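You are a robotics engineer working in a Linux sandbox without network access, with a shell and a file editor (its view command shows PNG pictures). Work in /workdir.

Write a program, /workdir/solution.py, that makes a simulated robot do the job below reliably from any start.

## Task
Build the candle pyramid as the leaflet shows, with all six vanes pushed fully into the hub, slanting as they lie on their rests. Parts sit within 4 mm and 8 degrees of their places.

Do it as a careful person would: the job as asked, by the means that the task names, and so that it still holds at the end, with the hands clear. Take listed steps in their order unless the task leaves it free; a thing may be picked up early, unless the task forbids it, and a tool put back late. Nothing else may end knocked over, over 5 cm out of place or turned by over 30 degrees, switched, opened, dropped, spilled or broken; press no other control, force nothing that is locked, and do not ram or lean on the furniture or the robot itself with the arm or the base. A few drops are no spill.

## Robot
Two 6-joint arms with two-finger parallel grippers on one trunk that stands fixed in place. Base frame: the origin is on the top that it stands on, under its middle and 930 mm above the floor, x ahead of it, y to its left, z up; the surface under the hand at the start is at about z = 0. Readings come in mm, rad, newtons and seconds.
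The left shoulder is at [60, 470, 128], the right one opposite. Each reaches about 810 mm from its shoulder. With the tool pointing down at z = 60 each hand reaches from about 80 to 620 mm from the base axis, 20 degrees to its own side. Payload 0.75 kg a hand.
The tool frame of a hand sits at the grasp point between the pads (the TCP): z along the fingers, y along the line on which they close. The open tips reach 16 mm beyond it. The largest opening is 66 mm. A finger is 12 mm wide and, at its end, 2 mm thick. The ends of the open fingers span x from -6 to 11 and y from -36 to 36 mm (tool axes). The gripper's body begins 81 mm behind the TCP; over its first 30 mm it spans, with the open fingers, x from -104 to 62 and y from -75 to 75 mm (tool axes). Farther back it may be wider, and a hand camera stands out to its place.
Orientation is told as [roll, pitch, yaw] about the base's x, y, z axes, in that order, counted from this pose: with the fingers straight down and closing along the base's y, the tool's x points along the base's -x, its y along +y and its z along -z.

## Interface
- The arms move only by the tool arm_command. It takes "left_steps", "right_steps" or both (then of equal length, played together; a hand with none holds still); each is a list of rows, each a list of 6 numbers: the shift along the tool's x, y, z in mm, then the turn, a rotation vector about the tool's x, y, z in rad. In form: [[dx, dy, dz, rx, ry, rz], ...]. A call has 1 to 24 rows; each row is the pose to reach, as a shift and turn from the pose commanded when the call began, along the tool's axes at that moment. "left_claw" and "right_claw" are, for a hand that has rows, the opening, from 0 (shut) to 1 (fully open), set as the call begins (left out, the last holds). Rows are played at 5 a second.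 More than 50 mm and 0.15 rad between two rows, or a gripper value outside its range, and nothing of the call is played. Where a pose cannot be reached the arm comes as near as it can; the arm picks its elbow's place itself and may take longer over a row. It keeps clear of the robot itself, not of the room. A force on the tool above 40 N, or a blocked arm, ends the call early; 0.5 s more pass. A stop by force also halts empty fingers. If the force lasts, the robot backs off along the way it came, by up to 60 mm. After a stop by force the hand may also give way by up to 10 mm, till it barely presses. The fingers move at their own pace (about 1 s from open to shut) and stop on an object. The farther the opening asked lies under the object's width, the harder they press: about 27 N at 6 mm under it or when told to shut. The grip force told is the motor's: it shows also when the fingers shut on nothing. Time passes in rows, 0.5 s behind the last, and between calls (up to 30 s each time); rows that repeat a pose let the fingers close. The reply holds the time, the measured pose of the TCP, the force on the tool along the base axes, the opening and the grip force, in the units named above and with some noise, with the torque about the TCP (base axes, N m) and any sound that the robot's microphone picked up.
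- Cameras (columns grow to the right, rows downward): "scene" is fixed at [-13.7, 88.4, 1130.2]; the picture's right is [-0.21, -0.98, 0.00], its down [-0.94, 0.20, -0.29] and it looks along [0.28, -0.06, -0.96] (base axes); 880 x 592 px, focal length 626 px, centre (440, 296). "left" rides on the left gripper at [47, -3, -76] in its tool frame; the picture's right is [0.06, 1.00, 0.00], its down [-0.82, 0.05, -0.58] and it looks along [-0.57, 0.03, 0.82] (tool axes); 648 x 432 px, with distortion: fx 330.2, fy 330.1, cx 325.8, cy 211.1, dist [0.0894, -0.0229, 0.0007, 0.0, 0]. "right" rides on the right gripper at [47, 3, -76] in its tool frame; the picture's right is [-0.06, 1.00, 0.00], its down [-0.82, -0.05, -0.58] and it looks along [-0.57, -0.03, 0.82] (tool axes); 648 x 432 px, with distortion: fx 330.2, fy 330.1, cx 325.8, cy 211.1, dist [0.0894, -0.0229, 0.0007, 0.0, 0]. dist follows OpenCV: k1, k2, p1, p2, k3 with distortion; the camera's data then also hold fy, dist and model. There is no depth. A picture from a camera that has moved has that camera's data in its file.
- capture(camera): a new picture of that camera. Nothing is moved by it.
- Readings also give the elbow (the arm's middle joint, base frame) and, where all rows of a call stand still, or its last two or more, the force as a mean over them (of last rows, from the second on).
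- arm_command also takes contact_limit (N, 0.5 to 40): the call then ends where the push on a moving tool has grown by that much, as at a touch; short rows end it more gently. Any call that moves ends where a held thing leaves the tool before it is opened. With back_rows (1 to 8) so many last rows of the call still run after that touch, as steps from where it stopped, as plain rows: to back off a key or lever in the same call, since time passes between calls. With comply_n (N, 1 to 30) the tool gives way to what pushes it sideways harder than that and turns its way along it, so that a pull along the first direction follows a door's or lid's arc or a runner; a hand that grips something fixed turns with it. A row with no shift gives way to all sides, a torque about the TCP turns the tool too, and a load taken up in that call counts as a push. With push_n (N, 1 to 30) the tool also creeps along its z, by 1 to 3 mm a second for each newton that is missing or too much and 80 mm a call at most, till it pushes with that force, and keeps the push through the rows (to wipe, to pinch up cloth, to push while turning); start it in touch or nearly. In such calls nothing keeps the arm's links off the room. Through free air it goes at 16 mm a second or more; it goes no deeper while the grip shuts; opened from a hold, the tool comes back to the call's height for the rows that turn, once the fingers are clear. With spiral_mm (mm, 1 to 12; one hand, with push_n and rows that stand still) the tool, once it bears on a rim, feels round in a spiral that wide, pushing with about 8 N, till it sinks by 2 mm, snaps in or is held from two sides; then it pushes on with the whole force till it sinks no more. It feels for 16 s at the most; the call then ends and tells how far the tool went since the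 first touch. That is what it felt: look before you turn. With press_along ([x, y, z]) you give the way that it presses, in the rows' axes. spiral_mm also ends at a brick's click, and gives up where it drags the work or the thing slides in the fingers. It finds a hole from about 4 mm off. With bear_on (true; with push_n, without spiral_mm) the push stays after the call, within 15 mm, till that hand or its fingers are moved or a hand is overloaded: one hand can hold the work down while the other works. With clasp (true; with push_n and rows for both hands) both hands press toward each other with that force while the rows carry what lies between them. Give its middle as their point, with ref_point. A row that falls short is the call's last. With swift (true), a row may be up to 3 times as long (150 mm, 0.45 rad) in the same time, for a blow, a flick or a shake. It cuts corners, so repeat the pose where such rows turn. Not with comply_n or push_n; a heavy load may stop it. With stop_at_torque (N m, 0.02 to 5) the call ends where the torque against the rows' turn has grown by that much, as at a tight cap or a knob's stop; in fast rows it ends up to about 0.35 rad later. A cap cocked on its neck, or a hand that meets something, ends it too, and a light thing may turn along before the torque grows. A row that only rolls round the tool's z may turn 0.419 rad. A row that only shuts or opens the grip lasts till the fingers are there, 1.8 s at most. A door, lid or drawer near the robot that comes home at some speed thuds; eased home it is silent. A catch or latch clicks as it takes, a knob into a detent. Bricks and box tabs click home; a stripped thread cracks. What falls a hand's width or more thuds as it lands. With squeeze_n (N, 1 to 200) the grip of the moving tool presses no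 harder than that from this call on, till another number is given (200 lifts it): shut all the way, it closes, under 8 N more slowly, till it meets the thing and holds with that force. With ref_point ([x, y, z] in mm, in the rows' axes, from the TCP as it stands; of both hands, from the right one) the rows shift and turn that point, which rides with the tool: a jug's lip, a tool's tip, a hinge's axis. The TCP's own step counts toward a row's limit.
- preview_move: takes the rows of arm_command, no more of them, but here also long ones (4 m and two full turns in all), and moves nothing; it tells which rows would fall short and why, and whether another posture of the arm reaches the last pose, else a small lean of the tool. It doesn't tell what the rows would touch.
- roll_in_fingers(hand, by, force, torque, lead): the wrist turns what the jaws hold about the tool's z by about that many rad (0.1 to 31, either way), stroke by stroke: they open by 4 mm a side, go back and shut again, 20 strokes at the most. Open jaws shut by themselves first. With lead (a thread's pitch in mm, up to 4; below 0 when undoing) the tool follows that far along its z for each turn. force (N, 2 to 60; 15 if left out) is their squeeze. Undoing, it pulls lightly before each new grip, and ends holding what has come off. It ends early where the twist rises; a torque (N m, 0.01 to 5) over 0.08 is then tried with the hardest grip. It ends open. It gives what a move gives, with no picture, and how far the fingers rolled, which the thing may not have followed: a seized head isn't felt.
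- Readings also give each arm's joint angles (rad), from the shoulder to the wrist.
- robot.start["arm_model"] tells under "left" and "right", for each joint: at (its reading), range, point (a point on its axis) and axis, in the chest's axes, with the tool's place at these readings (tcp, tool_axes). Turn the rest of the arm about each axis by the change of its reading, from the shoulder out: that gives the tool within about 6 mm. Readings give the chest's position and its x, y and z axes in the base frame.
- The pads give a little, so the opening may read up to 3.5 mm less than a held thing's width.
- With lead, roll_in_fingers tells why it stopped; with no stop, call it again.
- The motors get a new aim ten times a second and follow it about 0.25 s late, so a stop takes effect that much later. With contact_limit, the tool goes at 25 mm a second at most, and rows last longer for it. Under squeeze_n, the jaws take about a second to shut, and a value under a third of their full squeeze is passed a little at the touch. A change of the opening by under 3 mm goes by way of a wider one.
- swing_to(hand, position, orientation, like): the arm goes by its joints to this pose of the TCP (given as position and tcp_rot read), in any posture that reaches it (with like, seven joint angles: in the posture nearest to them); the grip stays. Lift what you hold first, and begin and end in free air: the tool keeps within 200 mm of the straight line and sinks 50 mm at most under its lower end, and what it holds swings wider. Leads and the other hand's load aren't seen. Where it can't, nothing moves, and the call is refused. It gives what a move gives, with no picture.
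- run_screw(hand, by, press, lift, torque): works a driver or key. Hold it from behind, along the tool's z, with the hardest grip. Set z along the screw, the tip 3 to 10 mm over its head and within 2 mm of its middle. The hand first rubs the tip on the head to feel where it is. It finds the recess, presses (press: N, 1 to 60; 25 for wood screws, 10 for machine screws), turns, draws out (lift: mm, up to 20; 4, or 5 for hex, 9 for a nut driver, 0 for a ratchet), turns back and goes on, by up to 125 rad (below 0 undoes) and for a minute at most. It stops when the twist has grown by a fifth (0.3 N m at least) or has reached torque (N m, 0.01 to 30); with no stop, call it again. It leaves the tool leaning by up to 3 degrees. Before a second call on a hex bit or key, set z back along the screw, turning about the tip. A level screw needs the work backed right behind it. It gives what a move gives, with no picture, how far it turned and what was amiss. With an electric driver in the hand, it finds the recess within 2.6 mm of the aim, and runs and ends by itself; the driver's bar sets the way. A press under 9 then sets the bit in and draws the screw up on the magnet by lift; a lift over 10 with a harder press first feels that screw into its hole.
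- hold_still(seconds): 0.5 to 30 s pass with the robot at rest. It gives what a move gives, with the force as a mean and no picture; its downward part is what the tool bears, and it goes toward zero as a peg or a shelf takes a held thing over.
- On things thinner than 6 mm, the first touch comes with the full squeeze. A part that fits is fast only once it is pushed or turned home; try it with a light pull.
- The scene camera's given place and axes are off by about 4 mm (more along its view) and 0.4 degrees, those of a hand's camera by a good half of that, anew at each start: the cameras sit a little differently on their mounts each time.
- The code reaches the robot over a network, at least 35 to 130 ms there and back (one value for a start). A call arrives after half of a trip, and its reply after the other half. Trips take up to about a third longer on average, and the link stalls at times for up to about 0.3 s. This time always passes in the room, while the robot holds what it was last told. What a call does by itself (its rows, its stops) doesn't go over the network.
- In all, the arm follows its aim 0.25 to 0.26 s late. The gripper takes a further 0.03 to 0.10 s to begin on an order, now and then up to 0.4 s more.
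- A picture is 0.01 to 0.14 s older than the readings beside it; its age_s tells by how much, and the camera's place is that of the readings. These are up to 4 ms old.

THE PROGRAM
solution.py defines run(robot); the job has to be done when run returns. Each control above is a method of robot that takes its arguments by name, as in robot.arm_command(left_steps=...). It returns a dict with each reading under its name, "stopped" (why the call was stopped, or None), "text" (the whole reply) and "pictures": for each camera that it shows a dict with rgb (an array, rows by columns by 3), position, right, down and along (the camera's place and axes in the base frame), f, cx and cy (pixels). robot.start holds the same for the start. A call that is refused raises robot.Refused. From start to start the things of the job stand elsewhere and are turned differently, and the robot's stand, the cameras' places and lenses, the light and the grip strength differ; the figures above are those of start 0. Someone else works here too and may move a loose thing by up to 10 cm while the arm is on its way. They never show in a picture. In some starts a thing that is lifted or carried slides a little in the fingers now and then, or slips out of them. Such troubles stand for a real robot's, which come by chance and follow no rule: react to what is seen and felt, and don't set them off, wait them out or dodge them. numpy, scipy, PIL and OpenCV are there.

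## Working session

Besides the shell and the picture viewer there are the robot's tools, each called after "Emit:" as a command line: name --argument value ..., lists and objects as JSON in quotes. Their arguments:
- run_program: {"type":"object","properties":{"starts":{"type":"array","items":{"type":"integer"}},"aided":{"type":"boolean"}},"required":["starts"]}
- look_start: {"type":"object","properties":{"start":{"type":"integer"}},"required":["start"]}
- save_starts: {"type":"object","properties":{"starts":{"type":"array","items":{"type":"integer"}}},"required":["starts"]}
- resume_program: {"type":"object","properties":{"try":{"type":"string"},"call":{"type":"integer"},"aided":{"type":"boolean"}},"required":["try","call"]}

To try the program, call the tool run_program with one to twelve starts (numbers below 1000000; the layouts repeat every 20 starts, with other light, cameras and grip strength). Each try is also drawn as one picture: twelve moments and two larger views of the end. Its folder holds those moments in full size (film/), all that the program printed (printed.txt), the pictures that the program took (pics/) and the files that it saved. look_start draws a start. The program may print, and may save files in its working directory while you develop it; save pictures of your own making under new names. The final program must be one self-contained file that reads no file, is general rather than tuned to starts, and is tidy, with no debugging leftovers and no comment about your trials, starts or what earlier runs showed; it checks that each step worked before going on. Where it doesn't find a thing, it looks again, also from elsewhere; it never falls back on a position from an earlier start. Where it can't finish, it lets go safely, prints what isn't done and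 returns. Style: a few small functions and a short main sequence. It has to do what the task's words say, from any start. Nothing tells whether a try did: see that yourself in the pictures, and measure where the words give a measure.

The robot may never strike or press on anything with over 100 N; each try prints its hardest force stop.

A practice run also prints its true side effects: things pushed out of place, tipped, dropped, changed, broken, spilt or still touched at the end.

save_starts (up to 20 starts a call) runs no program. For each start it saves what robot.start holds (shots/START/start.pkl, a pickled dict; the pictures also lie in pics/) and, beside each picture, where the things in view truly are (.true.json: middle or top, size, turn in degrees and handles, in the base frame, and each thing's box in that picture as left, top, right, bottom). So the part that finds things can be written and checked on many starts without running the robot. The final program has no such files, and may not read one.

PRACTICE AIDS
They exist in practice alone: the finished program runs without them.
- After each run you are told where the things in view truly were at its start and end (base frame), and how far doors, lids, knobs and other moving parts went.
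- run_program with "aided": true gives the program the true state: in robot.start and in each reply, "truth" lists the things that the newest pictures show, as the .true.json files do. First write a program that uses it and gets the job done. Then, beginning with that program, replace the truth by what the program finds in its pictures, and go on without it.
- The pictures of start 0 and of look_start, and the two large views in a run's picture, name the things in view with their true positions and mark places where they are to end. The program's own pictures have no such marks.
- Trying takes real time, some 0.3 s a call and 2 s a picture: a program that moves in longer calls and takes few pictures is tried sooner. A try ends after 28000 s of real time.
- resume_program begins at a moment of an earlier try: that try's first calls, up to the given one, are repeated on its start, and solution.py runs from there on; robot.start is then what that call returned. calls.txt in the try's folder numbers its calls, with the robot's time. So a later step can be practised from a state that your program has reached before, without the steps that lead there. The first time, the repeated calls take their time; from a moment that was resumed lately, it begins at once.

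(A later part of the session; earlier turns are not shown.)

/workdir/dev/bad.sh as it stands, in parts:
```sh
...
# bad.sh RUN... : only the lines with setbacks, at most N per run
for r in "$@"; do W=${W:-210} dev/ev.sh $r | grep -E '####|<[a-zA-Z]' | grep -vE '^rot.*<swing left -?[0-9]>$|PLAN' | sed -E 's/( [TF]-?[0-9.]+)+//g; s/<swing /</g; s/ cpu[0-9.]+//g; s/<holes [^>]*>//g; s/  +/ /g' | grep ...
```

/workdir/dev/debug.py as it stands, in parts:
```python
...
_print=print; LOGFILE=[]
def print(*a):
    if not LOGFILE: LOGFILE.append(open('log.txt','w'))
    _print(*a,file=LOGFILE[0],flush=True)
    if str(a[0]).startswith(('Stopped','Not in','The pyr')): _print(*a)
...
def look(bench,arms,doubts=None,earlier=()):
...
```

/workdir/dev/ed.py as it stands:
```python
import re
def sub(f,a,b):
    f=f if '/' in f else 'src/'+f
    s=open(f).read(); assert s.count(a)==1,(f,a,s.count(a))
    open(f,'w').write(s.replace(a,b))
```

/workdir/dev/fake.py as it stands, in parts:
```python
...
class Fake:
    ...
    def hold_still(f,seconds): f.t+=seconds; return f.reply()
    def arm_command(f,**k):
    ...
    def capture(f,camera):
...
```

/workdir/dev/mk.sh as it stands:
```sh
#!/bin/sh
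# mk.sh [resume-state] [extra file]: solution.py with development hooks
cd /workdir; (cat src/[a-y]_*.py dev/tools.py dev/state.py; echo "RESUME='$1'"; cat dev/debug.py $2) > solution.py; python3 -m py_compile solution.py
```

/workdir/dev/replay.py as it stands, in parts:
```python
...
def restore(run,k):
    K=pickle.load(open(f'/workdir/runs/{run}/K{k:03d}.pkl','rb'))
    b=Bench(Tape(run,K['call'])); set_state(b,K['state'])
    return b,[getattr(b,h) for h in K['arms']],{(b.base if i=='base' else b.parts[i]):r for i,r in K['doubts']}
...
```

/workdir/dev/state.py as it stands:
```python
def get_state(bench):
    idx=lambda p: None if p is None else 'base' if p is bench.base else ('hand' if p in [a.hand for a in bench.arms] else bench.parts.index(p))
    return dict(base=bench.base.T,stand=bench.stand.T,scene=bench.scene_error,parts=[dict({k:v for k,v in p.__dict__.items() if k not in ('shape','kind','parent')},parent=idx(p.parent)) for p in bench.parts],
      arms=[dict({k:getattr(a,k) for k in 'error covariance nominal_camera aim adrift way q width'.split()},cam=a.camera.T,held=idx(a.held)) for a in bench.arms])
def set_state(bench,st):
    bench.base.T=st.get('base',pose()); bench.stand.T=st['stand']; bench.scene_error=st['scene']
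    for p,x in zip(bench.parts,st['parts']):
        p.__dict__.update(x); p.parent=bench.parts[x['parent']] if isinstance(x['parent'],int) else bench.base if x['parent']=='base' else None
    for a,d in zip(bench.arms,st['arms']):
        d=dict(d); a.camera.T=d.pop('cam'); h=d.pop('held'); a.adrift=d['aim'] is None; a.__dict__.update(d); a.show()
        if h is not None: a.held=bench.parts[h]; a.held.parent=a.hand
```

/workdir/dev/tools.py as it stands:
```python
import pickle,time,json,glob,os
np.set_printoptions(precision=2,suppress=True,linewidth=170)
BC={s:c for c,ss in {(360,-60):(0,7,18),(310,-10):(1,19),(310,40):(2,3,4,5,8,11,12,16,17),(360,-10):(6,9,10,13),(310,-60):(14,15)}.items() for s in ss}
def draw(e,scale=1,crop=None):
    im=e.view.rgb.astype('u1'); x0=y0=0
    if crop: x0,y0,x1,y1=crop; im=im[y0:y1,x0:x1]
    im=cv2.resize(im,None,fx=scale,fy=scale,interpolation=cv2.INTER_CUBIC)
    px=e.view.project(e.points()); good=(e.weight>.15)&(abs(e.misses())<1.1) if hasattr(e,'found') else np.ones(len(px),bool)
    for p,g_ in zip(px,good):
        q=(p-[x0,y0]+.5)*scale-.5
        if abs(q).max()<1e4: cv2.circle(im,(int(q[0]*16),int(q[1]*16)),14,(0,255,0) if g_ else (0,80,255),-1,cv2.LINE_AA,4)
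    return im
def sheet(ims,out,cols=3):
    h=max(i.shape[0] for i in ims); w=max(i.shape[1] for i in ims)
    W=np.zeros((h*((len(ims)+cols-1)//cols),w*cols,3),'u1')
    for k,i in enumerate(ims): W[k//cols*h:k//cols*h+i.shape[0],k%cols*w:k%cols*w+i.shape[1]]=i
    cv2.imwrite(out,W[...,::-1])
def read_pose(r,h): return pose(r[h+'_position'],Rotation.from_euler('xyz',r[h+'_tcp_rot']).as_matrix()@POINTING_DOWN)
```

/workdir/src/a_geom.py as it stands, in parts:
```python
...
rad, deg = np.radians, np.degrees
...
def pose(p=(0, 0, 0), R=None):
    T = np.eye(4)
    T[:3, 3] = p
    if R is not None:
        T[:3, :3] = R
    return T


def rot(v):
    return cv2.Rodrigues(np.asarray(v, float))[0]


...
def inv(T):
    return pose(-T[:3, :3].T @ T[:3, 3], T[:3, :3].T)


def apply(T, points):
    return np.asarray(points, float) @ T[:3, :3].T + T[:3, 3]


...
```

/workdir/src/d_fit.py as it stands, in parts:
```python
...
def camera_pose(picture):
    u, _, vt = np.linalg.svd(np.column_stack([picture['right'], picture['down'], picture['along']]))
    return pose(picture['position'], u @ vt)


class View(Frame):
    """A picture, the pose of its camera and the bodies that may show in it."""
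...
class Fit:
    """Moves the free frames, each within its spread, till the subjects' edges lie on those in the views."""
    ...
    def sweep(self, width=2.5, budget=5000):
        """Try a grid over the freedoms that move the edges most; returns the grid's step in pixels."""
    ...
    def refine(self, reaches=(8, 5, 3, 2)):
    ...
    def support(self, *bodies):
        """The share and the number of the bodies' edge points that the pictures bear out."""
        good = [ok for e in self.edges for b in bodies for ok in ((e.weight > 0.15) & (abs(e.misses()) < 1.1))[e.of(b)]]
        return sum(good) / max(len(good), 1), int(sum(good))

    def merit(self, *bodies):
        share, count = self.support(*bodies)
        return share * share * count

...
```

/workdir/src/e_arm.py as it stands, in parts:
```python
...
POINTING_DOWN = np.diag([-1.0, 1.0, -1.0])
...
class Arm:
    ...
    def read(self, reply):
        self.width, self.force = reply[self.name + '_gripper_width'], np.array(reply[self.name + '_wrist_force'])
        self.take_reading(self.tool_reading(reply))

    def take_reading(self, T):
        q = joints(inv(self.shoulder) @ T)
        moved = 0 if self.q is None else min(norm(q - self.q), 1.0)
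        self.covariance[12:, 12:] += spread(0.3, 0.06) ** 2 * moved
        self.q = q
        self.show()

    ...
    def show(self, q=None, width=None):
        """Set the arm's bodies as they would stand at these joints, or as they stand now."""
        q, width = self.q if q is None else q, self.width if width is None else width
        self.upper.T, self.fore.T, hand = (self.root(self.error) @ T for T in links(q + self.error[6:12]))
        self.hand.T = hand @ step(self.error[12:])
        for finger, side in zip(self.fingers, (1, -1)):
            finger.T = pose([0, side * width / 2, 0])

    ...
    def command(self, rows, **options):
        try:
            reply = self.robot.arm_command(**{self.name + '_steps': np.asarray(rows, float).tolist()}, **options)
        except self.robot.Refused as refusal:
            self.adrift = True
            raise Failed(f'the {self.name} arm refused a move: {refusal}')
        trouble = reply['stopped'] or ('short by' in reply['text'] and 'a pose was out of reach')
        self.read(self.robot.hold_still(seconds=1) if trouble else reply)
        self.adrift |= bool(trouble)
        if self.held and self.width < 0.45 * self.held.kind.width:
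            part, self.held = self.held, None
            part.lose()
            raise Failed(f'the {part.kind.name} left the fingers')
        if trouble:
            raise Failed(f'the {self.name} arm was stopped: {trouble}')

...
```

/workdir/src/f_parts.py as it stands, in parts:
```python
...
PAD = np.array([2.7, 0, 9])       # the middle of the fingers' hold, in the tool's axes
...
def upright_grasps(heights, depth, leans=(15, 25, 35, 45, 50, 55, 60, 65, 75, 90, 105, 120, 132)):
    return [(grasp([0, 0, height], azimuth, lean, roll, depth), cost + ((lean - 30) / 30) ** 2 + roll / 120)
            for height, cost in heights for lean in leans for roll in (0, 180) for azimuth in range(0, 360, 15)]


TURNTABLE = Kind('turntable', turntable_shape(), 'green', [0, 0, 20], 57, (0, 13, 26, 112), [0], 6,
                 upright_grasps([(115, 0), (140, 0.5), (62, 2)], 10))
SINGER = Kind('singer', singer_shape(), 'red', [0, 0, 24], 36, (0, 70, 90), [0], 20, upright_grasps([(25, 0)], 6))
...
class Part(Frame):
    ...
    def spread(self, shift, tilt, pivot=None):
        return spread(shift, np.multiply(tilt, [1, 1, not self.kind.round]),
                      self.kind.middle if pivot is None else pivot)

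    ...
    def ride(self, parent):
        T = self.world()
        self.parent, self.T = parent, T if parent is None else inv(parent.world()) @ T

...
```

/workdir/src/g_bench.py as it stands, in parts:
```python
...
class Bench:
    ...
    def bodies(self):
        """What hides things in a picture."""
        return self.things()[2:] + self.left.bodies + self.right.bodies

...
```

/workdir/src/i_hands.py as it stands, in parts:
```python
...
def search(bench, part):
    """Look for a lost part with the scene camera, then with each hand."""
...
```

View /tmp/a.png

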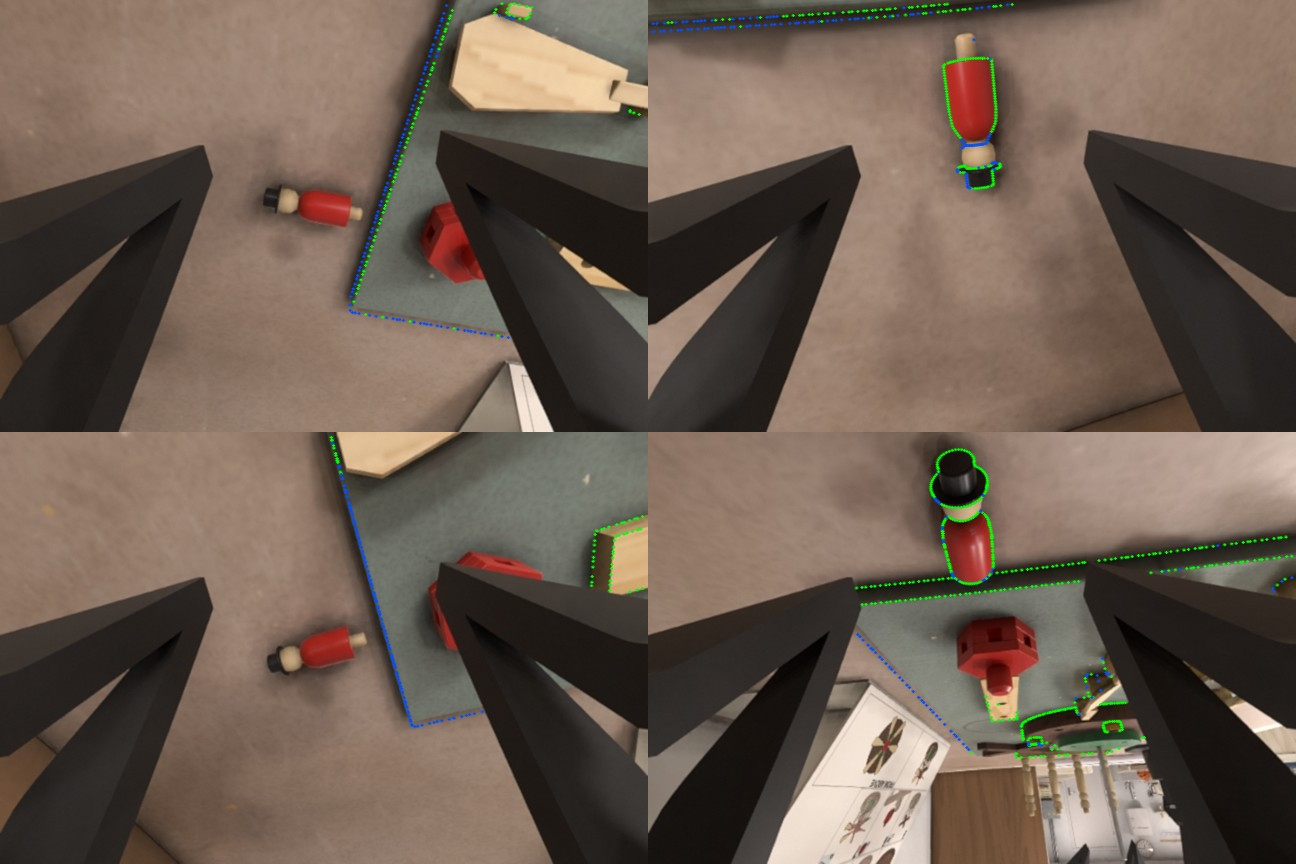

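```bash
cd /workdir; sed -n 36,50p runs/021_start119/calls.txt; sed -n 36,50p runs/019_start90/calls.txt | head -14; ls runs/021_start119 | head -30 | tr '\n' ' '; cat dev/x1.py | head -30
```

```text
36 54.4 s arm_command
37 54.4 s capture
38 60.0 s arm_command
39 60.0 s capture
40 61.8 s arm_command
41 64.2 s arm_command
42 65.3 s arm_command
43 66.5 s arm_command
44 68.2 s arm_command
45 71.3 s arm_command
46 72.8 s hold_still
47 73.6 s swing_to
48 77.2 s arm_command
49 77.9 s arm_command
50 78.0 s capture
36 54.9 s arm_command
37 55.0 s capture
38 64.0 s arm_command
39 66.6 s arm_command
40 66.7 s capture
41 68.5 s arm_command
42 70.7 s arm_command
43 71.9 s arm_command
44 73.1 s arm_command
45 74.9 s arm_command
46 79.9 s arm_command
47 82.8 s arm_command
48 86.0 s arm_command
49 87.5 s hold_still
K001.pkl K002.pkl K003.pkl K004.pkl K005.pkl K006.pkl K007.pkl K008.pkl K009.pkl K010.pkl K011.pkl K012.pkl K013.pkl K014.pkl K015.pkl K016.pkl K017.pkl K018.pkl K019.pkl K020.pkl K021.pkl K022.pkl K023.pkl K024.pkl K025.pkl K026.pkl K027.pkl K028.pkl K029.pkl K030.pkl 
NP=[0]
def peek(job,tag):
    bench,arm,part=job.bench,job.arm,job.part; hub=bench.hub
    views=[hand_view(bench,a) for a in (arm,job.watcher)]
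    f=Fit(views,bench.riders(hub),{hub:hub.spread(3,[1.5,1.5,5])})
    if f.sweep()>3: f.sweep(.5)
    f.refine((6,3))
    fit=Fit(views,bench.riders(hub)+[part],{hub:hub.spread(3,[2,2,6]),part:part.spread(.5,1.5,apply(inv(part.T),PAD)),job.watcher.hand:spread(.3,.05)}).refine((4,3,2))
    o=offset(job.goal()@pose(14*X),part.world()); NP[0]+=1
    print('  peek%d %s c%d: out %.2f lat %.2f up %.2f rpy'%(NP[0],tag,NCALL[0],*o[:3]),deg(o[3:]),'hub moved',(hub.T[:3,3]-job.rest[:3,3])@job.S[:3,:3],'yaw %.1f'%deg(heading(hub.T[:3,0])),'sup %.2f %.2f'%(fit.support(hub)[0],fit.support(part)[0]),'F',arm.force@job.S[:3,:3])
    cv2.imwrite('P%03d.jpg'%NP[0],np.hstack([draw(e) for e in fit.edges])[...,::-1],[1,90])
    job.watcher.show()
    return o
def vane_try(bench,part):
    arm=bench.right; hub=bench.hub
    place=place_for(bench,part); pick(bench,arm,part,place)
    job=Insertion(bench,arm,place); job.line_up()
    def at(out,up,pitch): return shifted(job.S@pose([out,0,up])@turn(rad(pitch)*Y)@inv(part.T),job.nudge)
    def read(tag):
        o=offset(job.S,part.world()); print('  read',tag,o[:3],deg(o[3:])); return o
    job.nudge=np.zeros(3)
    for attempt in range(3):
        job.rest=hub.T.copy(); job.S=job.goal()@pose(14*X); way=job.S[:3,:3]@unit(np.array([-1,0,-1.3]))
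        for k in range(2):
            arm.run_up(at(3.5,7.6,5),way); o=read('hover'); job.nudge-=.8*job.S[:3,:3]@(o[:3]-[3.5,0,7.6])
            if k==0:
                job.measure(.7,1.5); job.rest=hub.T.copy(); job.S=job.goal()@pose(14*X)
        arm.run_up(at(-3.5,-1.5,5),way); read('stroke'); o=peek(job,'stroke')
        if o[0]>-1.3:
```

```bash
cd /workdir; cat > dev/x3.py <<'E'
def run(robot):
    def rep(tag,r): _print(tag,r['time'],r['left_position'],r['left_gripper_width'],r['left_gripper_force'],r['stopped'])
    robot.capture(camera='left')
    rep('grip',robot.arm_command(left_steps=[[0]*6],left_claw=0))
    robot.capture(camera='left')
    for k in range(3): rep('still',robot.hold_still(seconds=.5))
    R=Rotation.from_euler('xyz',robot.start['left_tcp_rot']).as_matrix()@POINTING_DOWN
    up=R.T@Z
    for k in range(5):
        rep('lift',robot.arm_command(left_steps=[[*(up*9),0,0,0]]))
    robot.capture(camera='left')
    for k in range(3): rep('still',robot.hold_still(seconds=2))
    robot.capture(camera='left')
E
dev/mk.sh "" dev/x3.py
```

```text
(no output)
```

Emit:
resume_program --try "021_start119" --call 42

```text
start 119: the program ran to its end; ended at 81 s after 16 calls; force stops 0; side effects: pyramid table is still touched; picture: runs/022_start119/film.png
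truly, at the start (base frame, mm): green turntable middle [132.0, 205.0, 84.0], turned 42.0 degrees; carol singer middle [111.0, 48.0, 10.0], turned 94.0 degrees; carol singer middle [416.0, -306.0, 42.0], turned -13.0 degrees; carol singer middle [316.0, -418.0, 30.0], turned -140.0 degrees; turned pillar middle [340.0, 335.0, 81.0], turned -90.0 degrees; turned pillar middle [400.0, 335.0, 81.0], turned -90.0 degrees; roof cross middle [422.0, 205.0, 18.0], turned -45.0 degrees; vane hub middle [452.0, -421.0, 20.0], turned -43.0 degrees; pyramid vane middle [209.0, -195.0, 30.0], turned -91.0 degrees; pyramid vane middle [209.0, -327.0, 30.0], turned -91.0 degrees; pyramid vane middle [279.0, -195.0, 30.0], turned -91.0 degrees; pyramid vane middle [279.0, -327.0, 30.0], turned -91.0 degrees; pyramid vane middle [349.0, -195.0, 30.0], turned -91.0 degrees; pyramid vane middle [349.0, -327.0, 30.0], turned -91.0 degrees; pyramid base middle [310.0, -10.0, 27.0], turned -90.0 degrees; pyramid parts board middle [340.0, -10.0, 18.0], turned -90.0 degrees
truly, at the end (base frame, mm): green turntable middle [122.0, 206.0, 120.0], turned 40.0 degrees; carol singer middle [111.0, 48.0, 10.0], turned 94.0 degrees; carol singer middle [416.0, -306.0, 42.0], turned -13.0 degrees; carol singer middle [316.0, -418.0, 30.0], turned -140.0 degrees; turned pillar middle [280.0, 335.0, 81.0], turned -90.0 degrees; turned pillar middle [340.0, 335.0, 81.0], turned -90.0 degrees; turned pillar middle [400.0, 335.0, 81.0], turned -90.0 degrees; roof cross middle [422.0, 205.0, 18.0], turned -45.0 degrees; vane hub middle [452.0, -421.0, 20.0], turned -43.0 degrees; pyramid vane middle [209.0, -195.0, 30.0], turned -91.0 degrees; pyramid vane middle [209.0, -327.0, 30.0], turned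 -91.0 degrees; pyramid vane middle [279.0, -195.0, 30.0], turned -91.0 degrees; pyramid vane middle [279.0, -327.0, 30.0], turned -91.0 degrees; pyramid vane middle [349.0, -195.0, 30.0], turned -91.0 degrees; pyramid vane middle [349.0, -327.0, 30.0], turned -91.0 degrees; long cardboard box middle [340.0, -730.0, 100.0], turned -178.0 degrees
grip 66.5 [107.5, 202.1, 122.8] 4.5 33.5 None
still 67.6 [107.4, 202.1, 122.7] 4.2 33.0 None
still 68.7 [107.3, 202.2, 122.7] 4.2 33.3 None
still 69.7 [107.3, 202.2, 122.6] 4.1 32.8 None
lift 70.5 [106.1, 205.9, 124.6] 3.2 31.9 None
lift 71.3 [105.1, 206.2, 133.4] 1.8 32.9 None
lift 72.0 [105.3, 205.1, 143.0] 1.7 33.2 None
lift 72.8 [105.0, 205.9, 151.7] 1.7 32.8 None
lift 73.5 [105.0, 205.7, 160.1] 1.7 33.1 None
still 76.1 [105.0, 205.7, 161.3] 1.7 33.1 None
still 78.7 [105.1, 205.5, 161.8] 1.7 32.5 None
still 81.2 [105.4, 205.3, 162.2] 1.7 33.0 None
```

```bash
cd /workdir; ls runs/022_start119/pics | tail; python3 - <<'E'
import cv2,numpy as np,glob
fs=sorted(glob.glob('runs/022_start119/pics/*left.png'))[-4:]
ims=[cv2.imread(f) for f in fs]
cv2.imwrite('/tmp/a.png',np.vstack([np.hstack(ims[:2]),np.hstack(ims[2:])]))
E
```

```text
055_left.json
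055_left.png
057_left.json
057_left.png
067_left.json
067_left.png
073_left.json
073_left.png
```

View /tmp/a.png

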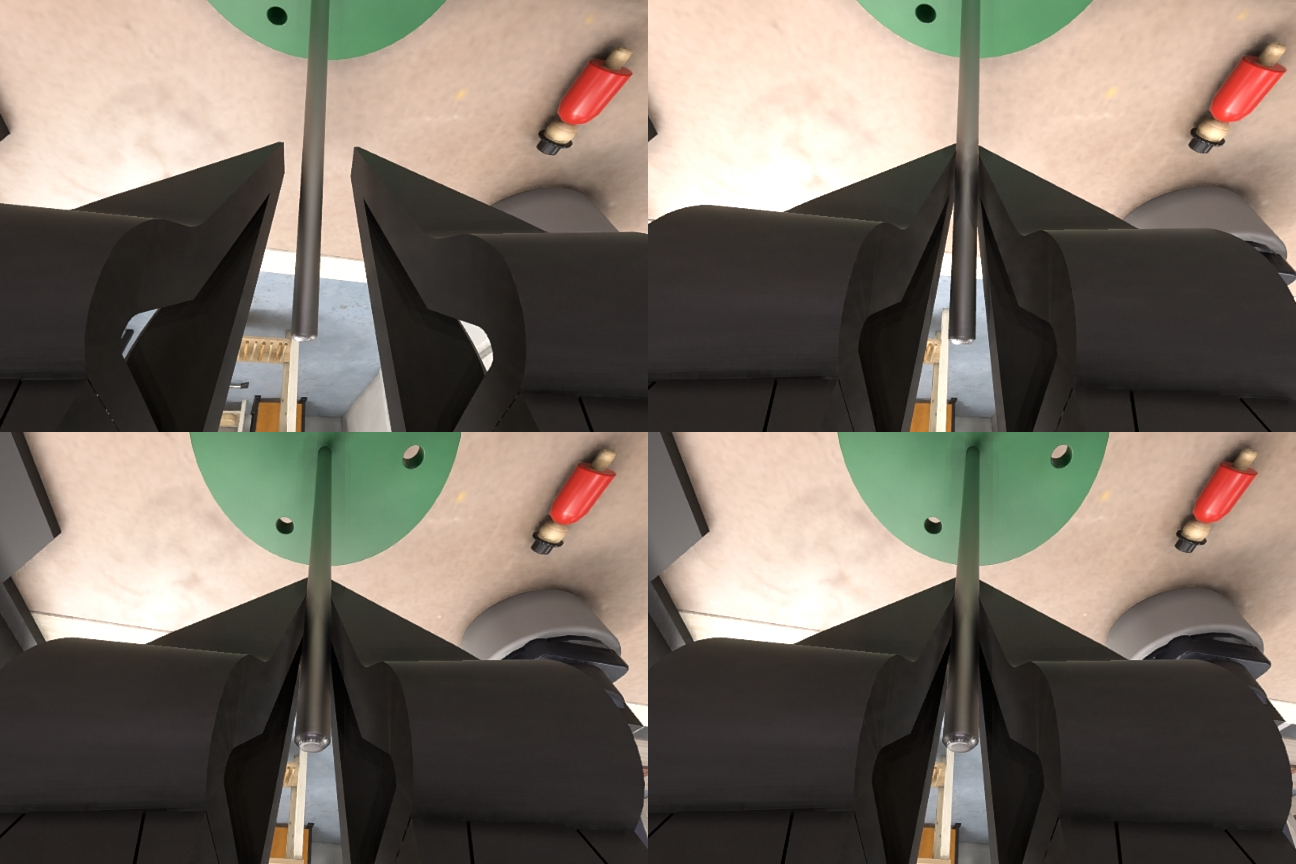

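```bash
cd /workdir; export OMP_NUM_THREADS=1; cat dev/dv.py; cat > dev/t16.py <<'E'
exec(open('/workdir/dev/replay.py').read())
import re
for f in sorted(glob.glob('runs/01[3-9]_*/log.txt')+glob.glob('runs/021_*/log.txt')):
    run=f.split('/')[1]; L=open(f).read().split('\n')
    try: i=next(i for i,l in enumerate(L) if l.startswith('  gripped'))
    except StopIteration: continue
    g=[l for l in L[:i] if l.startswith(' grasp turntable')]
    if not g: continue
    ks=[int(re.match(r' look(\d+)',l)[1]) for l in L[i:i+8] if l.startswith(' look')]
    if len(ks)<2: continue
    out=[]
    for k in ks[:2]:
        try: K=pickle.load(open(f'runs/{run}/K{k:03d}.pkl','rb'))
        except Exception: break
        p=K['state']['parts'][0]
        if p['parent']!='hand': break
        T=p['T']; a=T[:3,2]; o=T[:3,3]
        x=lambda z:(o+a*(z-o[2])/a[2])[0]
        out.append('ang%4.0f x16 %5.1f'%(deg(np.arctan2(-a[0],-a[2])),x(16)))
    print(run[:3],run[9:],re.search(r'tilt\S+',g[-1])[0],re.search(r'lean.*(up|dn)',g[-1])[0],L[i].split()[1],' -> '.join(out))
E
python3 dev/t16.py | awk '{print}' | sort -k3,3 | grep -v 'tilt[0-3]\.' | head -50; python3 dev/t16.py | grep 'tilt[0-3]\.' | head -12
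```

```text
import sys,pickle,time,json,glob
for f in sorted(glob.glob('/workdir/src/[a-y]_*.py')): exec(compile(open(f).read(),f,'exec'))
exec(open('/workdir/dev/tools.py').read())
021 105 tilt12.7 lean22 dn 4.8 ang  35 x16   9.5 -> ang  35 x16  10.3
019 80 tilt12.9 lean22 dn 5.1 ang  35 x16   9.6 -> ang  35 x16  10.6
019 86 tilt13.0 lean23 dn 5.0 ang  35 x16   9.6 -> ang  34 x16   7.7
019 88 tilt13.0 lean12 dn 5.1 ang  25 x16   7.7 -> ang  24 x16   7.4
019 93 tilt13.0 lean22 dn 4.8 ang  35 x16   9.4 -> ang  35 x16  10.3
021 110 tilt25.2 lean10 dn 5.1 ang  35 x16   9.7 -> ang  35 x16  10.0
019 81 tilt25.4 lean10 dn 5.2 ang  35 x16  10.0 -> ang  35 x16   9.3
019 94 tilt25.6 lean10 dn 5.2 ang  35 x16   9.8 -> ang  34 x16  11.8
021 101 tilt25.6 lean10 dn 5.0 ang  35 x16  11.2 -> ang  35 x16  10.9
021 104 tilt25.7 lean11 dn 4.8 ang  35 x16  10.1 -> ang  32 x16   1.5
021 111 tilt26.0 lean5 up 5.4 ang  25 x16   7.5 -> ang  24 x16   9.0
019 82 tilt1.7 lean33 dn 4.9 ang  35 x16  10.8 -> ang  34 x16  12.2
019 83 tilt0.6 lean35 dn 4.7 ang  35 x16   9.2 -> ang  35 x16  10.1
019 87 tilt0.7 lean35 dn 5.1 ang  35 x16   9.3 -> ang  35 x16   9.3
019 95 tilt0.5 lean35 dn 5.1 ang  35 x16   9.8 -> ang  35 x16   8.3
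019 97 tilt0.7 lean36 dn 4.9 ang  35 x16   9.8 -> ang  35 x16   8.8
021 102 tilt0.4 lean35 dn 4.9 ang  35 x16   9.8 -> ang  35 x16   9.1
021 107 tilt0.5 lean35 dn 4.9 ang  35 x16   9.4 -> ang  35 x16  10.4
021 109 tilt0.4 lean35 dn 5.4 ang  34 x16   9.7 -> ang  35 x16  12.1
021 116 tilt0.2 lean25 dn 5.0 ang  25 x16   7.8 -> ang  25 x16   8.2
```

```bash
cd /workdir; export OMP_NUM_THREADS=1; cat > dev/t17.py <<'E'
exec(open('/workdir/dev/replay.py').read())
b,arms,d=restore('021_start119',12); arm=b.left; tt=b.turntable; ims=[]
G=[g for g in TURNTABLE.grasps]
for n,w in (('055',14),('057',4.5),('067',1.7)):
    p=json.load(open(f'runs/022_start119/pics/{n}_left.json')); p['rgb']=cv2.imread(f'runs/022_start119/pics/{n}_left.png')[...,::-1]
    arm.take_reading(camera_pose(p)@inv(arm.nominal_camera)); arm.width=w; arm.show()
    if n=='055': print('believed',end=' ');tt.ride(arm.hand); T=tt.T; a=T[:3,2]; o=T[:3,3]; print(deg(np.arctan2(-a[0],-a[2])),(o+a*(16-o[2])/a[2]))
    v=View(p,arm.camera.T,arm.hand,b.bodies())
    class S: views=[v]
    best=None; T0=tt.T
    for ang in (0,-10,10,-20,20,-30,30):
        tt.T=pose(PAD,rot(rad(ang)*Y))@pose(-PAD)@T0
        f=Fit([v],[tt],{tt:tt.spread(4,4,apply(inv(tt.T),PAD))}); f.sweep(); f.sweep(.5); f.refine((6,3,2,2))
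        if best is None or f.merit(tt)>best[0]: best=(f.merit(tt),tt.T,draw(f.edges[0]),f.support(tt))
    tt.T=T=best[1]; a=T[:3,2]; o=T[:3,3]; print(n,best[3],deg(np.arctan2(-a[0],-a[2])),(o+a*(16-o[2])/a[2]),'top',apply(T,157*Z)); ims.append(best[2])
sheet(ims,'/tmp/a.png')
E
python3 dev/t17.py
```

```text
believed 35.17564363617745 [13.62 -0.25 16.  ]
055 (np.float64(0.9310344827586207), 324) 35.3557942895671 [12.81 -1.63 16.  ] top [-19.17  -1.45 -29.07]
057 (np.float64(0.8626865671641791), 289) 35.24229645183897 [15.29 -0.18 16.  ] top [-17.71   0.79 -30.7 ]
067 (np.float64(0.6734234234234234), 299) 11.923284003410966 [15.52  0.02 16.  ] top [  3.77  -0.1  -39.67]
```

```bash
cd /workdir; awk '/before singer 4/,/before pillar 5/' runs/021_start119/log.txt | grep -E 'peek|run_in|look' | sed -E 's/cpu[0-9.]+//; s/marks [^|]*//' | cut -c1-230 | head -34; for r in runs/019_* runs/021_*; do W=200 dev/ev.sh $(basename $r) | grep -E '^sin' | awk -F'>' '{printf "%d ", NF-1}'; done
```

```text
 look50 c216 t361 l 0.1mm 0.01d r 0.4mm 0.06d 
 look51 c218 t368 r 2.4mm 0.13d 
 look52 c220 t372 r 1.1mm 0.27d | singer 0.83/281 d0.5,0.1 [   5.7 -408.5   -0.4] tilt0.3 yaw0.0 
 look53 c229 t386 l 1.5mm 0.62d r 2.7mm 0.09d | singer 0.77/225 d2.5,0.3 [-18.3 -31.2  76.2] tilt0.6 yaw-13.4 | turntable 0.91/710 d0.2,0.4 [ 0.8 -0.2 24.5] tilt0.0 yaw-119.5 
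   run_in 12 miss [-0.6  0.9 -1. ] nudge [ 0.3 -0.4  0.5]
   run_in 4 miss [-0.8 -0.2 -0.9] nudge [ 0.7 -0.3  0.9]
 look54 c233 t392 l 0.7mm 0.03d r 2.1mm 0.05d | singer 0.80/222 d0.3,0.4 [-17.1 -32.   50.2] tilt0.9 yaw-13.7 | turntable 0.93/686 d0.1,0.5 [ 0.8 -0.2 24.6] tilt0.0 yaw-118.7 
   run_in -5.0 miss [-0.2  2.5  5. ] nudge [ 0.7 -0.3  0.9]
 peek55 c236 t396 | singer 0.85/237 d1.7,0.4 | turntable 0.89/567 d0.4,1.9 => short 9.6 aside 4.2 rot [-1.5 -0.2  0.3] off [0.8 4.1 9.6] REJECTED
 look56 c239 t398 l 0.3mm 0.04d r 1.8mm 0.12d | singer 0.49/140 d0.2,0.2 [-19.1 -34.8  51.9] tilt0.4 yaw-13.6 | turntable 0.93/697 d0.5,0.8 [ 0.4 -1.2 24.6] tilt0.2 yaw-118.4 
 look57 c241 t398 l 0.3mm 0.04d r 1.0mm 0.22d | singer 0.70/194 d0.8,0.1 [-18.2 -34.9  52.4] tilt0.3 yaw-13.7 | turntable 0.94/713 d0.1,0.2 [ 0.7 -0.6 24.6] tilt0.0 yaw-118.5 
   run_in -5.0 miss [-1.5 -0.3  3.6] nudge [-0.1 -1.1  0.9]
 peek58 c244 t406 | singer 0.83/230 d1.9,0.1 | turntable 0.88/540 d1.8,4.3 => short 8.6 aside 1.3 rot [-4.   0.7 -0.1] off [-0.4  1.3  8.6] 
 peek59 c247 t408 | singer 0.85/237 d1.9,0.3 | turntable 0.88/539 d2.0,4.7 => short 8.6 aside 1.1 rot [-4.5  0.6  0.5] off [-0.3  1.1  8.6] 
 look60 c250 t409 l 0.2mm 0.01d r 1.9mm 0.06d | singer 0.83/236 d0.1,0.1 [-18.8 -35.3  52.7] tilt0.4 yaw-12.7 | turntable 0.93/707 d0.4,0.5 [ 0.1 -0.7 24.6] tilt0.0 yaw-117.8 
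   run_in -5.0 miss [-0.5 -0.9  3.9] nudge [-0.  -1.8  0.8]
 peek61 c253 t413 | singer 0.83/222 d1.6,0.2 | turntable 0.90/568 d1.2,1.9 => short 8.5 aside 0.5 rot [-1.7  0.3  0.2] off [0.5 0.1 8.5] 
 peek62 c256 t414 | singer 0.82/222 d1.8,0.1 | turntable 0.88/556 d1.3,2.1 => short 8.2 aside 0.2 rot [-1.9  0.3 -0. ] off [0.2 0.2 8.2] 
 look63 c259 t416 l 0.1mm 0.02d r 1.7mm 0.06d | singer 0.83/236 d0.2,0.4 [-16.7 -35.2  51.8] tilt0.9 yaw-12.6 | turntable 0.93/704 d0.2,1.2 [ 0.2 -0.8 24.6] tilt0.0 yaw-116.5 
   run_in -5.0 miss [-1.5 -0.   3.1] nudge [-0.3 -1.7  0.8]
 peek64 c262 t420 | singer 0.83/230 d1.6,0.5 | turntable 0.87/540 d1.2,3.2 => short 8.3 aside 1.1 rot [-2.4  0.8  0.2] off [-0.5  1.   8.3] 
 peek65 c265 t422 | singer 0.83/226 d1.9,0.1 | turntable 0.83/509 d1.7,4.8 => short 8.1 aside 1.0 rot [-4.3  1.1 -0.1] off [-0.6  0.8  8.1] 
 look66 c268 t423 l 0.1mm 0.01d r 2.1mm 0.13d | singer 0.77/216 d0.2,0.4 [-16.6 -36.6  52.5] tilt0.9 yaw-10.6 | turntable 0.93/708 d0.2,1.0 [ 0.  -0.8 24.6] tilt0.0 yaw-115.0 
   run_in -5.0 miss [ 0.1 -1.4  3.4] nudge [-0.2 -2.3  0.8]
 peek67 c271 t427 | singer 0.80/213 d1.9,0.3 | turntable 0.80/500 d1.0,4.3 => short 9.2 aside 1.9 rot [-3.5  0.8 -0. ] off [1.6 1.1 9.2] 
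 look68 c274 t429 l 0.1mm 0.01d r 1.9mm 0.15d | singer 0.84/234 d0.1,0.3 [-15.2 -38.6  52.5] tilt0.6 yaw-9.3 | turntable 0.91/691 d0.1,0.8 [-0.1 -0.9 24.6] tilt0.0 yaw-113.8 
   run_in -5.0 miss [-0.9 -1.6  3.1] nudge [-0.9 -2.7  0.7]
 peek69 c277 t433 | singer 0.80/218 d1.8,0.2 | turntable 0.77/497 d1.1,3.1 => short 8.3 aside 0.7 rot [-2.5  0.6  0.6] off [0.7 0.  8.3] 
 peek70 c280 t435 | singer 0.82/204 d1.8,0.0 | turntable 0.85/642 d0.3,2.5 => short 5.9 aside 0.5 rot [ 0.2 -0.3 -2.4] off [ 0.4 -0.3  5.9] 
 peek71 c283 t437 | singer 0.80/194 d1.8,0.1 | turntable 0.73/462 d1.0,3.4 => short 0.6 aside 0.6 rot [-3.1  0.8  1. ] off [ 0.2 -0.5  0.6] 
 look72 c289 t442 l 0.2mm 0.03d r 1.7mm 0.03d | singer 0.94/263 d0.9,0.2 [-13.8 -36.5  39.2] tilt0.2 yaw-7.2 | turntable 0.86/869 d0.3,0.6 [ 0.1 -1.  24.5] tilt0.0 yaw-111.6 
 look73 c293 t446 l 0.8mm 0.07d r 2.0mm 0.11d | turntable 0.86/723 d0.1,0.1 [ 0.  -1.2 24.6] tilt0.0 yaw-111.5 | singer 0.92/172 d0.3,0.3 [-23.5  28.9  39.2] tilt0.1 yaw-141.2 | singer 0.93/212 d0.1,0.3 [37.6  4.5 39.2] tilt0.1 ya
1 2 1 1 2 1 1 2 1 2 3 1 1 1 1 2 3 3 1 4 2 2 1 1 1 2 2 1 2 2 2 1 2 1 1 1 1 1 1 1 2 1 1 2 1 1 2 3 1 1 1 1 3 1 2 1 2 2 1 1 3 3 2 2 2 3 2 2 1 1 1 4 4 2 7 
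```

```bash
cd /workdir; export OMP_NUM_THREADS=1; python3 - <<'E'
exec(open('dev/ed.py').read())
sub('f_parts.py',"upright_grasps([(115, 0), (140, 0.5), (62, 2)], 10))","upright_grasps([(115, 0), (140, 0.5), (62, 2)], 6))")
sub('e_arm.py',"self.width < 0.45 * self.held.kind.width","self.width < 0.2 * self.held.kind.width")
E
for r in 109 110 111 105; do echo "## $r"; awk '/DROP hub/{f=1} f' runs/021_start$r/log.txt | grep -E 'DROP|identify|grasp|gripped|Setback|look.*hub|staging' | sed -E 's/cpu[0-9.]+//; s/marks [^|]*//' | cut -c1-150 | head -12; done; grep -l 'DROP hub' runs/021*/log.txt
```

```text
## 109
swing DROP hub [ -52. -170.  167.]
Setback: the hub left the fingers
 identify hub True [ -85.  -185.1   26.1] tilt21.7 yaw-83.2 
 grasp hub right [ -85.  -185.1   26.1] tilt21.7 yaw-83.2 az-15 lean44 dn cost 2.2 
 look94 c394 t574 r 1.5mm 0.12d | hub 0.31/128 d2.0,4.9 [ -83.3 -184.7   25. ] tilt25.7 yaw-83.2 
Setback: the hub is not as it was seen
 identify hub True [ -86.3 -185.6   25.4] tilt17.6 yaw-82.8 
 grasp hub right [ -86.3 -185.6   25.4] tilt17.6 yaw-82.8 az116 lean37 dn cost 2.2 
 look96 c398 t590 r 0.7mm 0.33d | hub 0.37/188 d2.2,2.2 [ -84.6 -185.2   24.1] tilt18.1 yaw-80.6 
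  gripped 0.0
Setback: the fingers shut to 0.0 mm on the hub
 identify hub True [ -87.8 -180.2   28.1] tilt46.4 yaw-80.8 
## 110
swing DROP hub [ 39. -54. 206.]
Setback: the hub left the fingers
 identify hub True [ 29.2 -70.5  69.7] tilt151.3 yaw-66.7 
 grasp hub left [ 29.2 -70.5  69.7] tilt151.3 yaw-66.7 None cost inf 
 staging None 
Setback: no grasp for the hub
 identify hub True [ 22.5 -70.5  50.8] tilt17.4 yaw-1.5 
 grasp hub right [ 22.5 -70.5  50.8] tilt17.4 yaw-1.5 az99 lean34 dn cost 2.1 
 look107 c447 t678 r 0.9mm 0.07d | hub 0.75/310 d0.2,1.0 [ 22.3 -70.6  50.7] tilt18.1 yaw-1.2 
  gripped 0.0
Setback: the fingers shut to 0.0 mm on the hub
 identify hub True [ 22.2 -70.4  50.5] tilt18.3 yaw-1.2 
## 111
swing DROP hub [-151. -147.  210.]
Setback: the hub left the fingers
 identify hub True [-208.6 -119.2   12. ] tilt28.6 yaw-110.4 
 grasp hub left [-208.6 -119.2   12. ] tilt28.6 yaw-110.4 az-44 lean8 dn cost 2.0 
 look87 c377 t531 l 1.9mm 0.10d | hub 0.32/160 d2.8,7.0 [-206.3 -120.6   12.8] tilt25.1 yaw-115.0 
  gripped 13.6
Setback: the hub left the fingers
 identify hub True [-177.5  -93.1   16.4] tilt45.2 yaw-44.2 
 grasp hub right [-177.5  -93.1   16.4] tilt45.2 yaw-44.2 az111 lean11 up cost 2.1 
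 look89 c396 t568 r 0.9mm 0.27d | hub 0.89/377 d0.9,0.5 [-177.5  -92.7   15.7] tilt45.4 yaw-44.2 
  gripped 0.2
Setback: the fingers shut to 0.2 mm on the hub
## 105
swing DROP hub [ -6. -33. 251.]
Setback: the hub left the fingers
 identify hub False [  71.3 -179.8   22.3] tilt24.2 yaw159.9 
 identify hub False [  71.5 -177.5   22.9] tilt26.6 yaw150.1 
Setback: the hub is not where it was seen
 identify hub False [  68.2 -182.    21.9] tilt23.9 yaw167.8 
 identify hub False [  63.  -185.1   24.1] tilt29.8 yaw157.5 
Setback: the hub is not where it was seen
 identify hub False [  68.1 -182.1   22.1] tilt24.4 yaw168.2 
 identify hub False [  59.3 -180.6   24.5] tilt29.9 yaw177.0 
Setback: the hub is not where it was seen
 identify hub False [  70.5 -180.6   21.1] tilt23.8 yaw158.3 
runs/021_start102/log.txt
runs/021_start105/log.txt
runs/021_start109/log.txt
runs/021_start110/log.txt
runs/021_start111/log.txt
```

```bash
cd /workdir; export OMP_NUM_THREADS=1; python3 - <<'E'
import cv2,numpy as np
ims=[cv2.imread(f'runs/021_start{r}/L{k:03d}.jpg')[:,:648] for r,k in ((109,94),(109,96),(110,106),(110,107),(111,87),(111,89))]
cv2.imwrite('/tmp/a.png',np.vstack([np.hstack(ims[:3]),np.hstack(ims[3:])]))
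E
```

```text
(no output)
```

View /tmp/a.png

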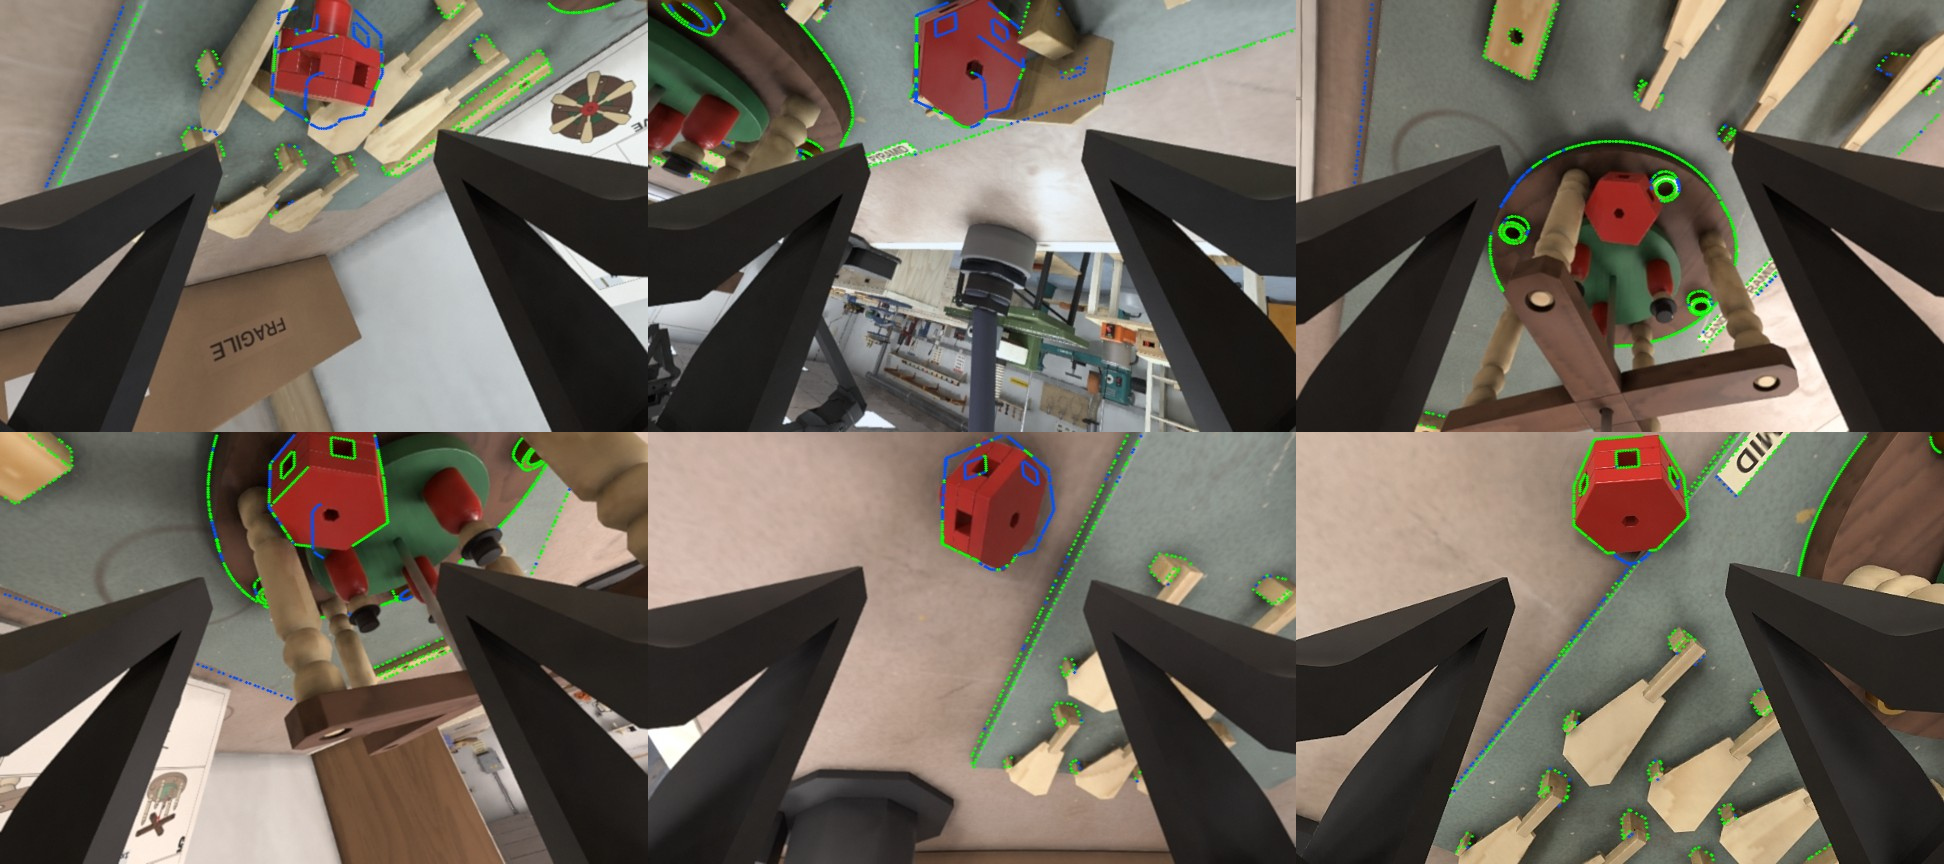

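```bash
cd /workdir; export OMP_NUM_THREADS=1; for r in 118 107 114 101 104; do echo "## $r"; awk '/DROP pillar/{f=1} f' runs/021_start$r/log.txt | grep -E 'DROP|identify|grasp|gripped|Setback|look|staging|== state' | sed -E 's/cpu[0-9.]+//; s/marks [^|]*//; s/ [lr] [0-9.]+mm [0-9.]+d//g' | cut -c1-130 | head -13; done; grep -l 'DROP pillar' runs/021*/log.txt | tr '\n' ' '
```

```text
## 118
swing DROP pillar [-96. 217. 144.]
Setback: the pillar left the fingers
== state before pillar 5 call 231 t340
 look56 c236 t347 
 identify pillar False [ 305.4 -551.8    4.5] tilt65.6 yaw-177.7 
 look57 c238 t349 
 identify pillar False [ 306.7 -553.8    5.2] tilt65.7 yaw-177.7 
Setback: the pillar is not where it was seen
== state before pillar 6 call 238 t349
 grasp pillar left [-30. 345.  15.] tilt0.0 yaw0.0 az-105 lean35 dn cost 3.8 
 look58 c240 t363 | pillar 0.85/196 d1.0,0.1 [-30.6 344.3  14.6] tilt0.1 yaw-0.0 
  gripped 18.3
 look59 c249 t378 | pillar 0.61/246 d1.1,0.6 [57.2 61.8 63.9] tilt0.6 yaw29.6 
## 107
swing DROP pillar [-73. -12. 196.]
Setback: the pillar left the fingers
== state before pillar 6 call 252 t386
 look62 c257 t392 
 identify pillar False [ 185.1 -465.    18.8] tilt75.0 yaw60.0 
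 look63 c259 t395 
 identify pillar False [ 185.1 -465.    18.8] tilt75.0 yaw60.0 
Setback: the pillar is not where it was seen
== state before pillar 7 call 259 t395
 grasp pillar left [ 30. 345.  15.] tilt0.0 yaw0.0 az-105 lean45 dn cost 4.1 
 look64 c261 t408 | pillar 0.89/188 d0.8,0.3 [ 29.4 344.5  15. ] tilt0.3 yaw-0.0 
  gripped 18.3
 look65 c270 t423 | pillar 0.60/233 d1.5,0.3 [ 53.5 -60.6  60.8] tilt0.8 yaw44.4 
## 114
swing DROP pillar [-79. -45. 184.]
Setback: the pillar left the fingers
== state before pillar 7 call 392 t702
 look90 c397 t710 
 identify pillar True [-57.7 -90.3  22.9] tilt87.7 yaw-114.0 
 grasp pillar left [-57.7 -90.3  22.9] tilt87.7 yaw-114.0 None cost inf 
 staging None 
Setback: no grasp for the pillar
== state before pillar 7 call 397 t710
 look91 c399 t743 
 identify pillar True [ -59.3 -221.7   21.8] tilt89.2 yaw141.5 
 grasp pillar left [ -59.3 -221.7   21.8] tilt89.2 yaw141.5 None cost inf 
 staging None 
## 101
swing DROP pillar [-90. 344. 212.]
Setback: the pillar left the fingers
== state before pillar 5 call 184 t278
 look45 c189 t288 
 identify pillar True [-234.3  342.3    8.5] tilt78.2 yaw-0.3 
 grasp pillar left [-234.3  342.3    8.5] tilt78.2 yaw-0.3 az131 lean33 dn cost 5.0 
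 staging 2 
 grasp pillar left [-234.3  342.3    8.5] tilt78.2 yaw-0.3 None cost inf 
 look46 c192 t325 | pillar 0.63/231 d1.0,0.7 [-234.1  342.9    7.8] tilt78.9 yaw-0.5 
Setback: the left arm was stopped: stopped in row 4 (left hand): the force on the tool passed its limit at 45 N (the readings are 
== state before pillar 5 call 202 t339
 look47 c205 t346 
 identify pillar True [-234.5  334.5   22.7] tilt88.0 yaw-27.6 
## 104
swing DROP pillar [ 78. 277. 112.]
Setback: the pillar left the fingers
== state before pillar 8 call 272 t395
 look65 c277 t404 
 identify pillar False [ 306.1 -588.3    8.5] tilt76.8 yaw-179.8 
 look66 c279 t406 
 identify pillar False [ 307.8 -593.6   13.9] tilt80.1 yaw-178.3 
Setback: the pillar is not where it was seen
== state before pillar 8 call 279 t406
 look67 c284 t414 
 identify pillar True [177.6 389.3  22.9] tilt88.6 yaw-171.0 
 grasp pillar left [ 89.7 290.9  26.2] tilt91.4 yaw-171.0 az-133 lean46 up cost 1.6 
 look68 c286 t420 | pillar 0.95/339 d4.4,1.2 [ 91.5 290.8  22.2] tilt90.4 yaw156.1 
runs/021_start101/log.txt runs/021_start104/log.txt runs/021_start105/log.txt runs/021_start107/log.txt runs/021_start109/log.txt runs/021_start110/log.txt runs/021_start114/log.txt runs/021_start118/log.txt 
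```

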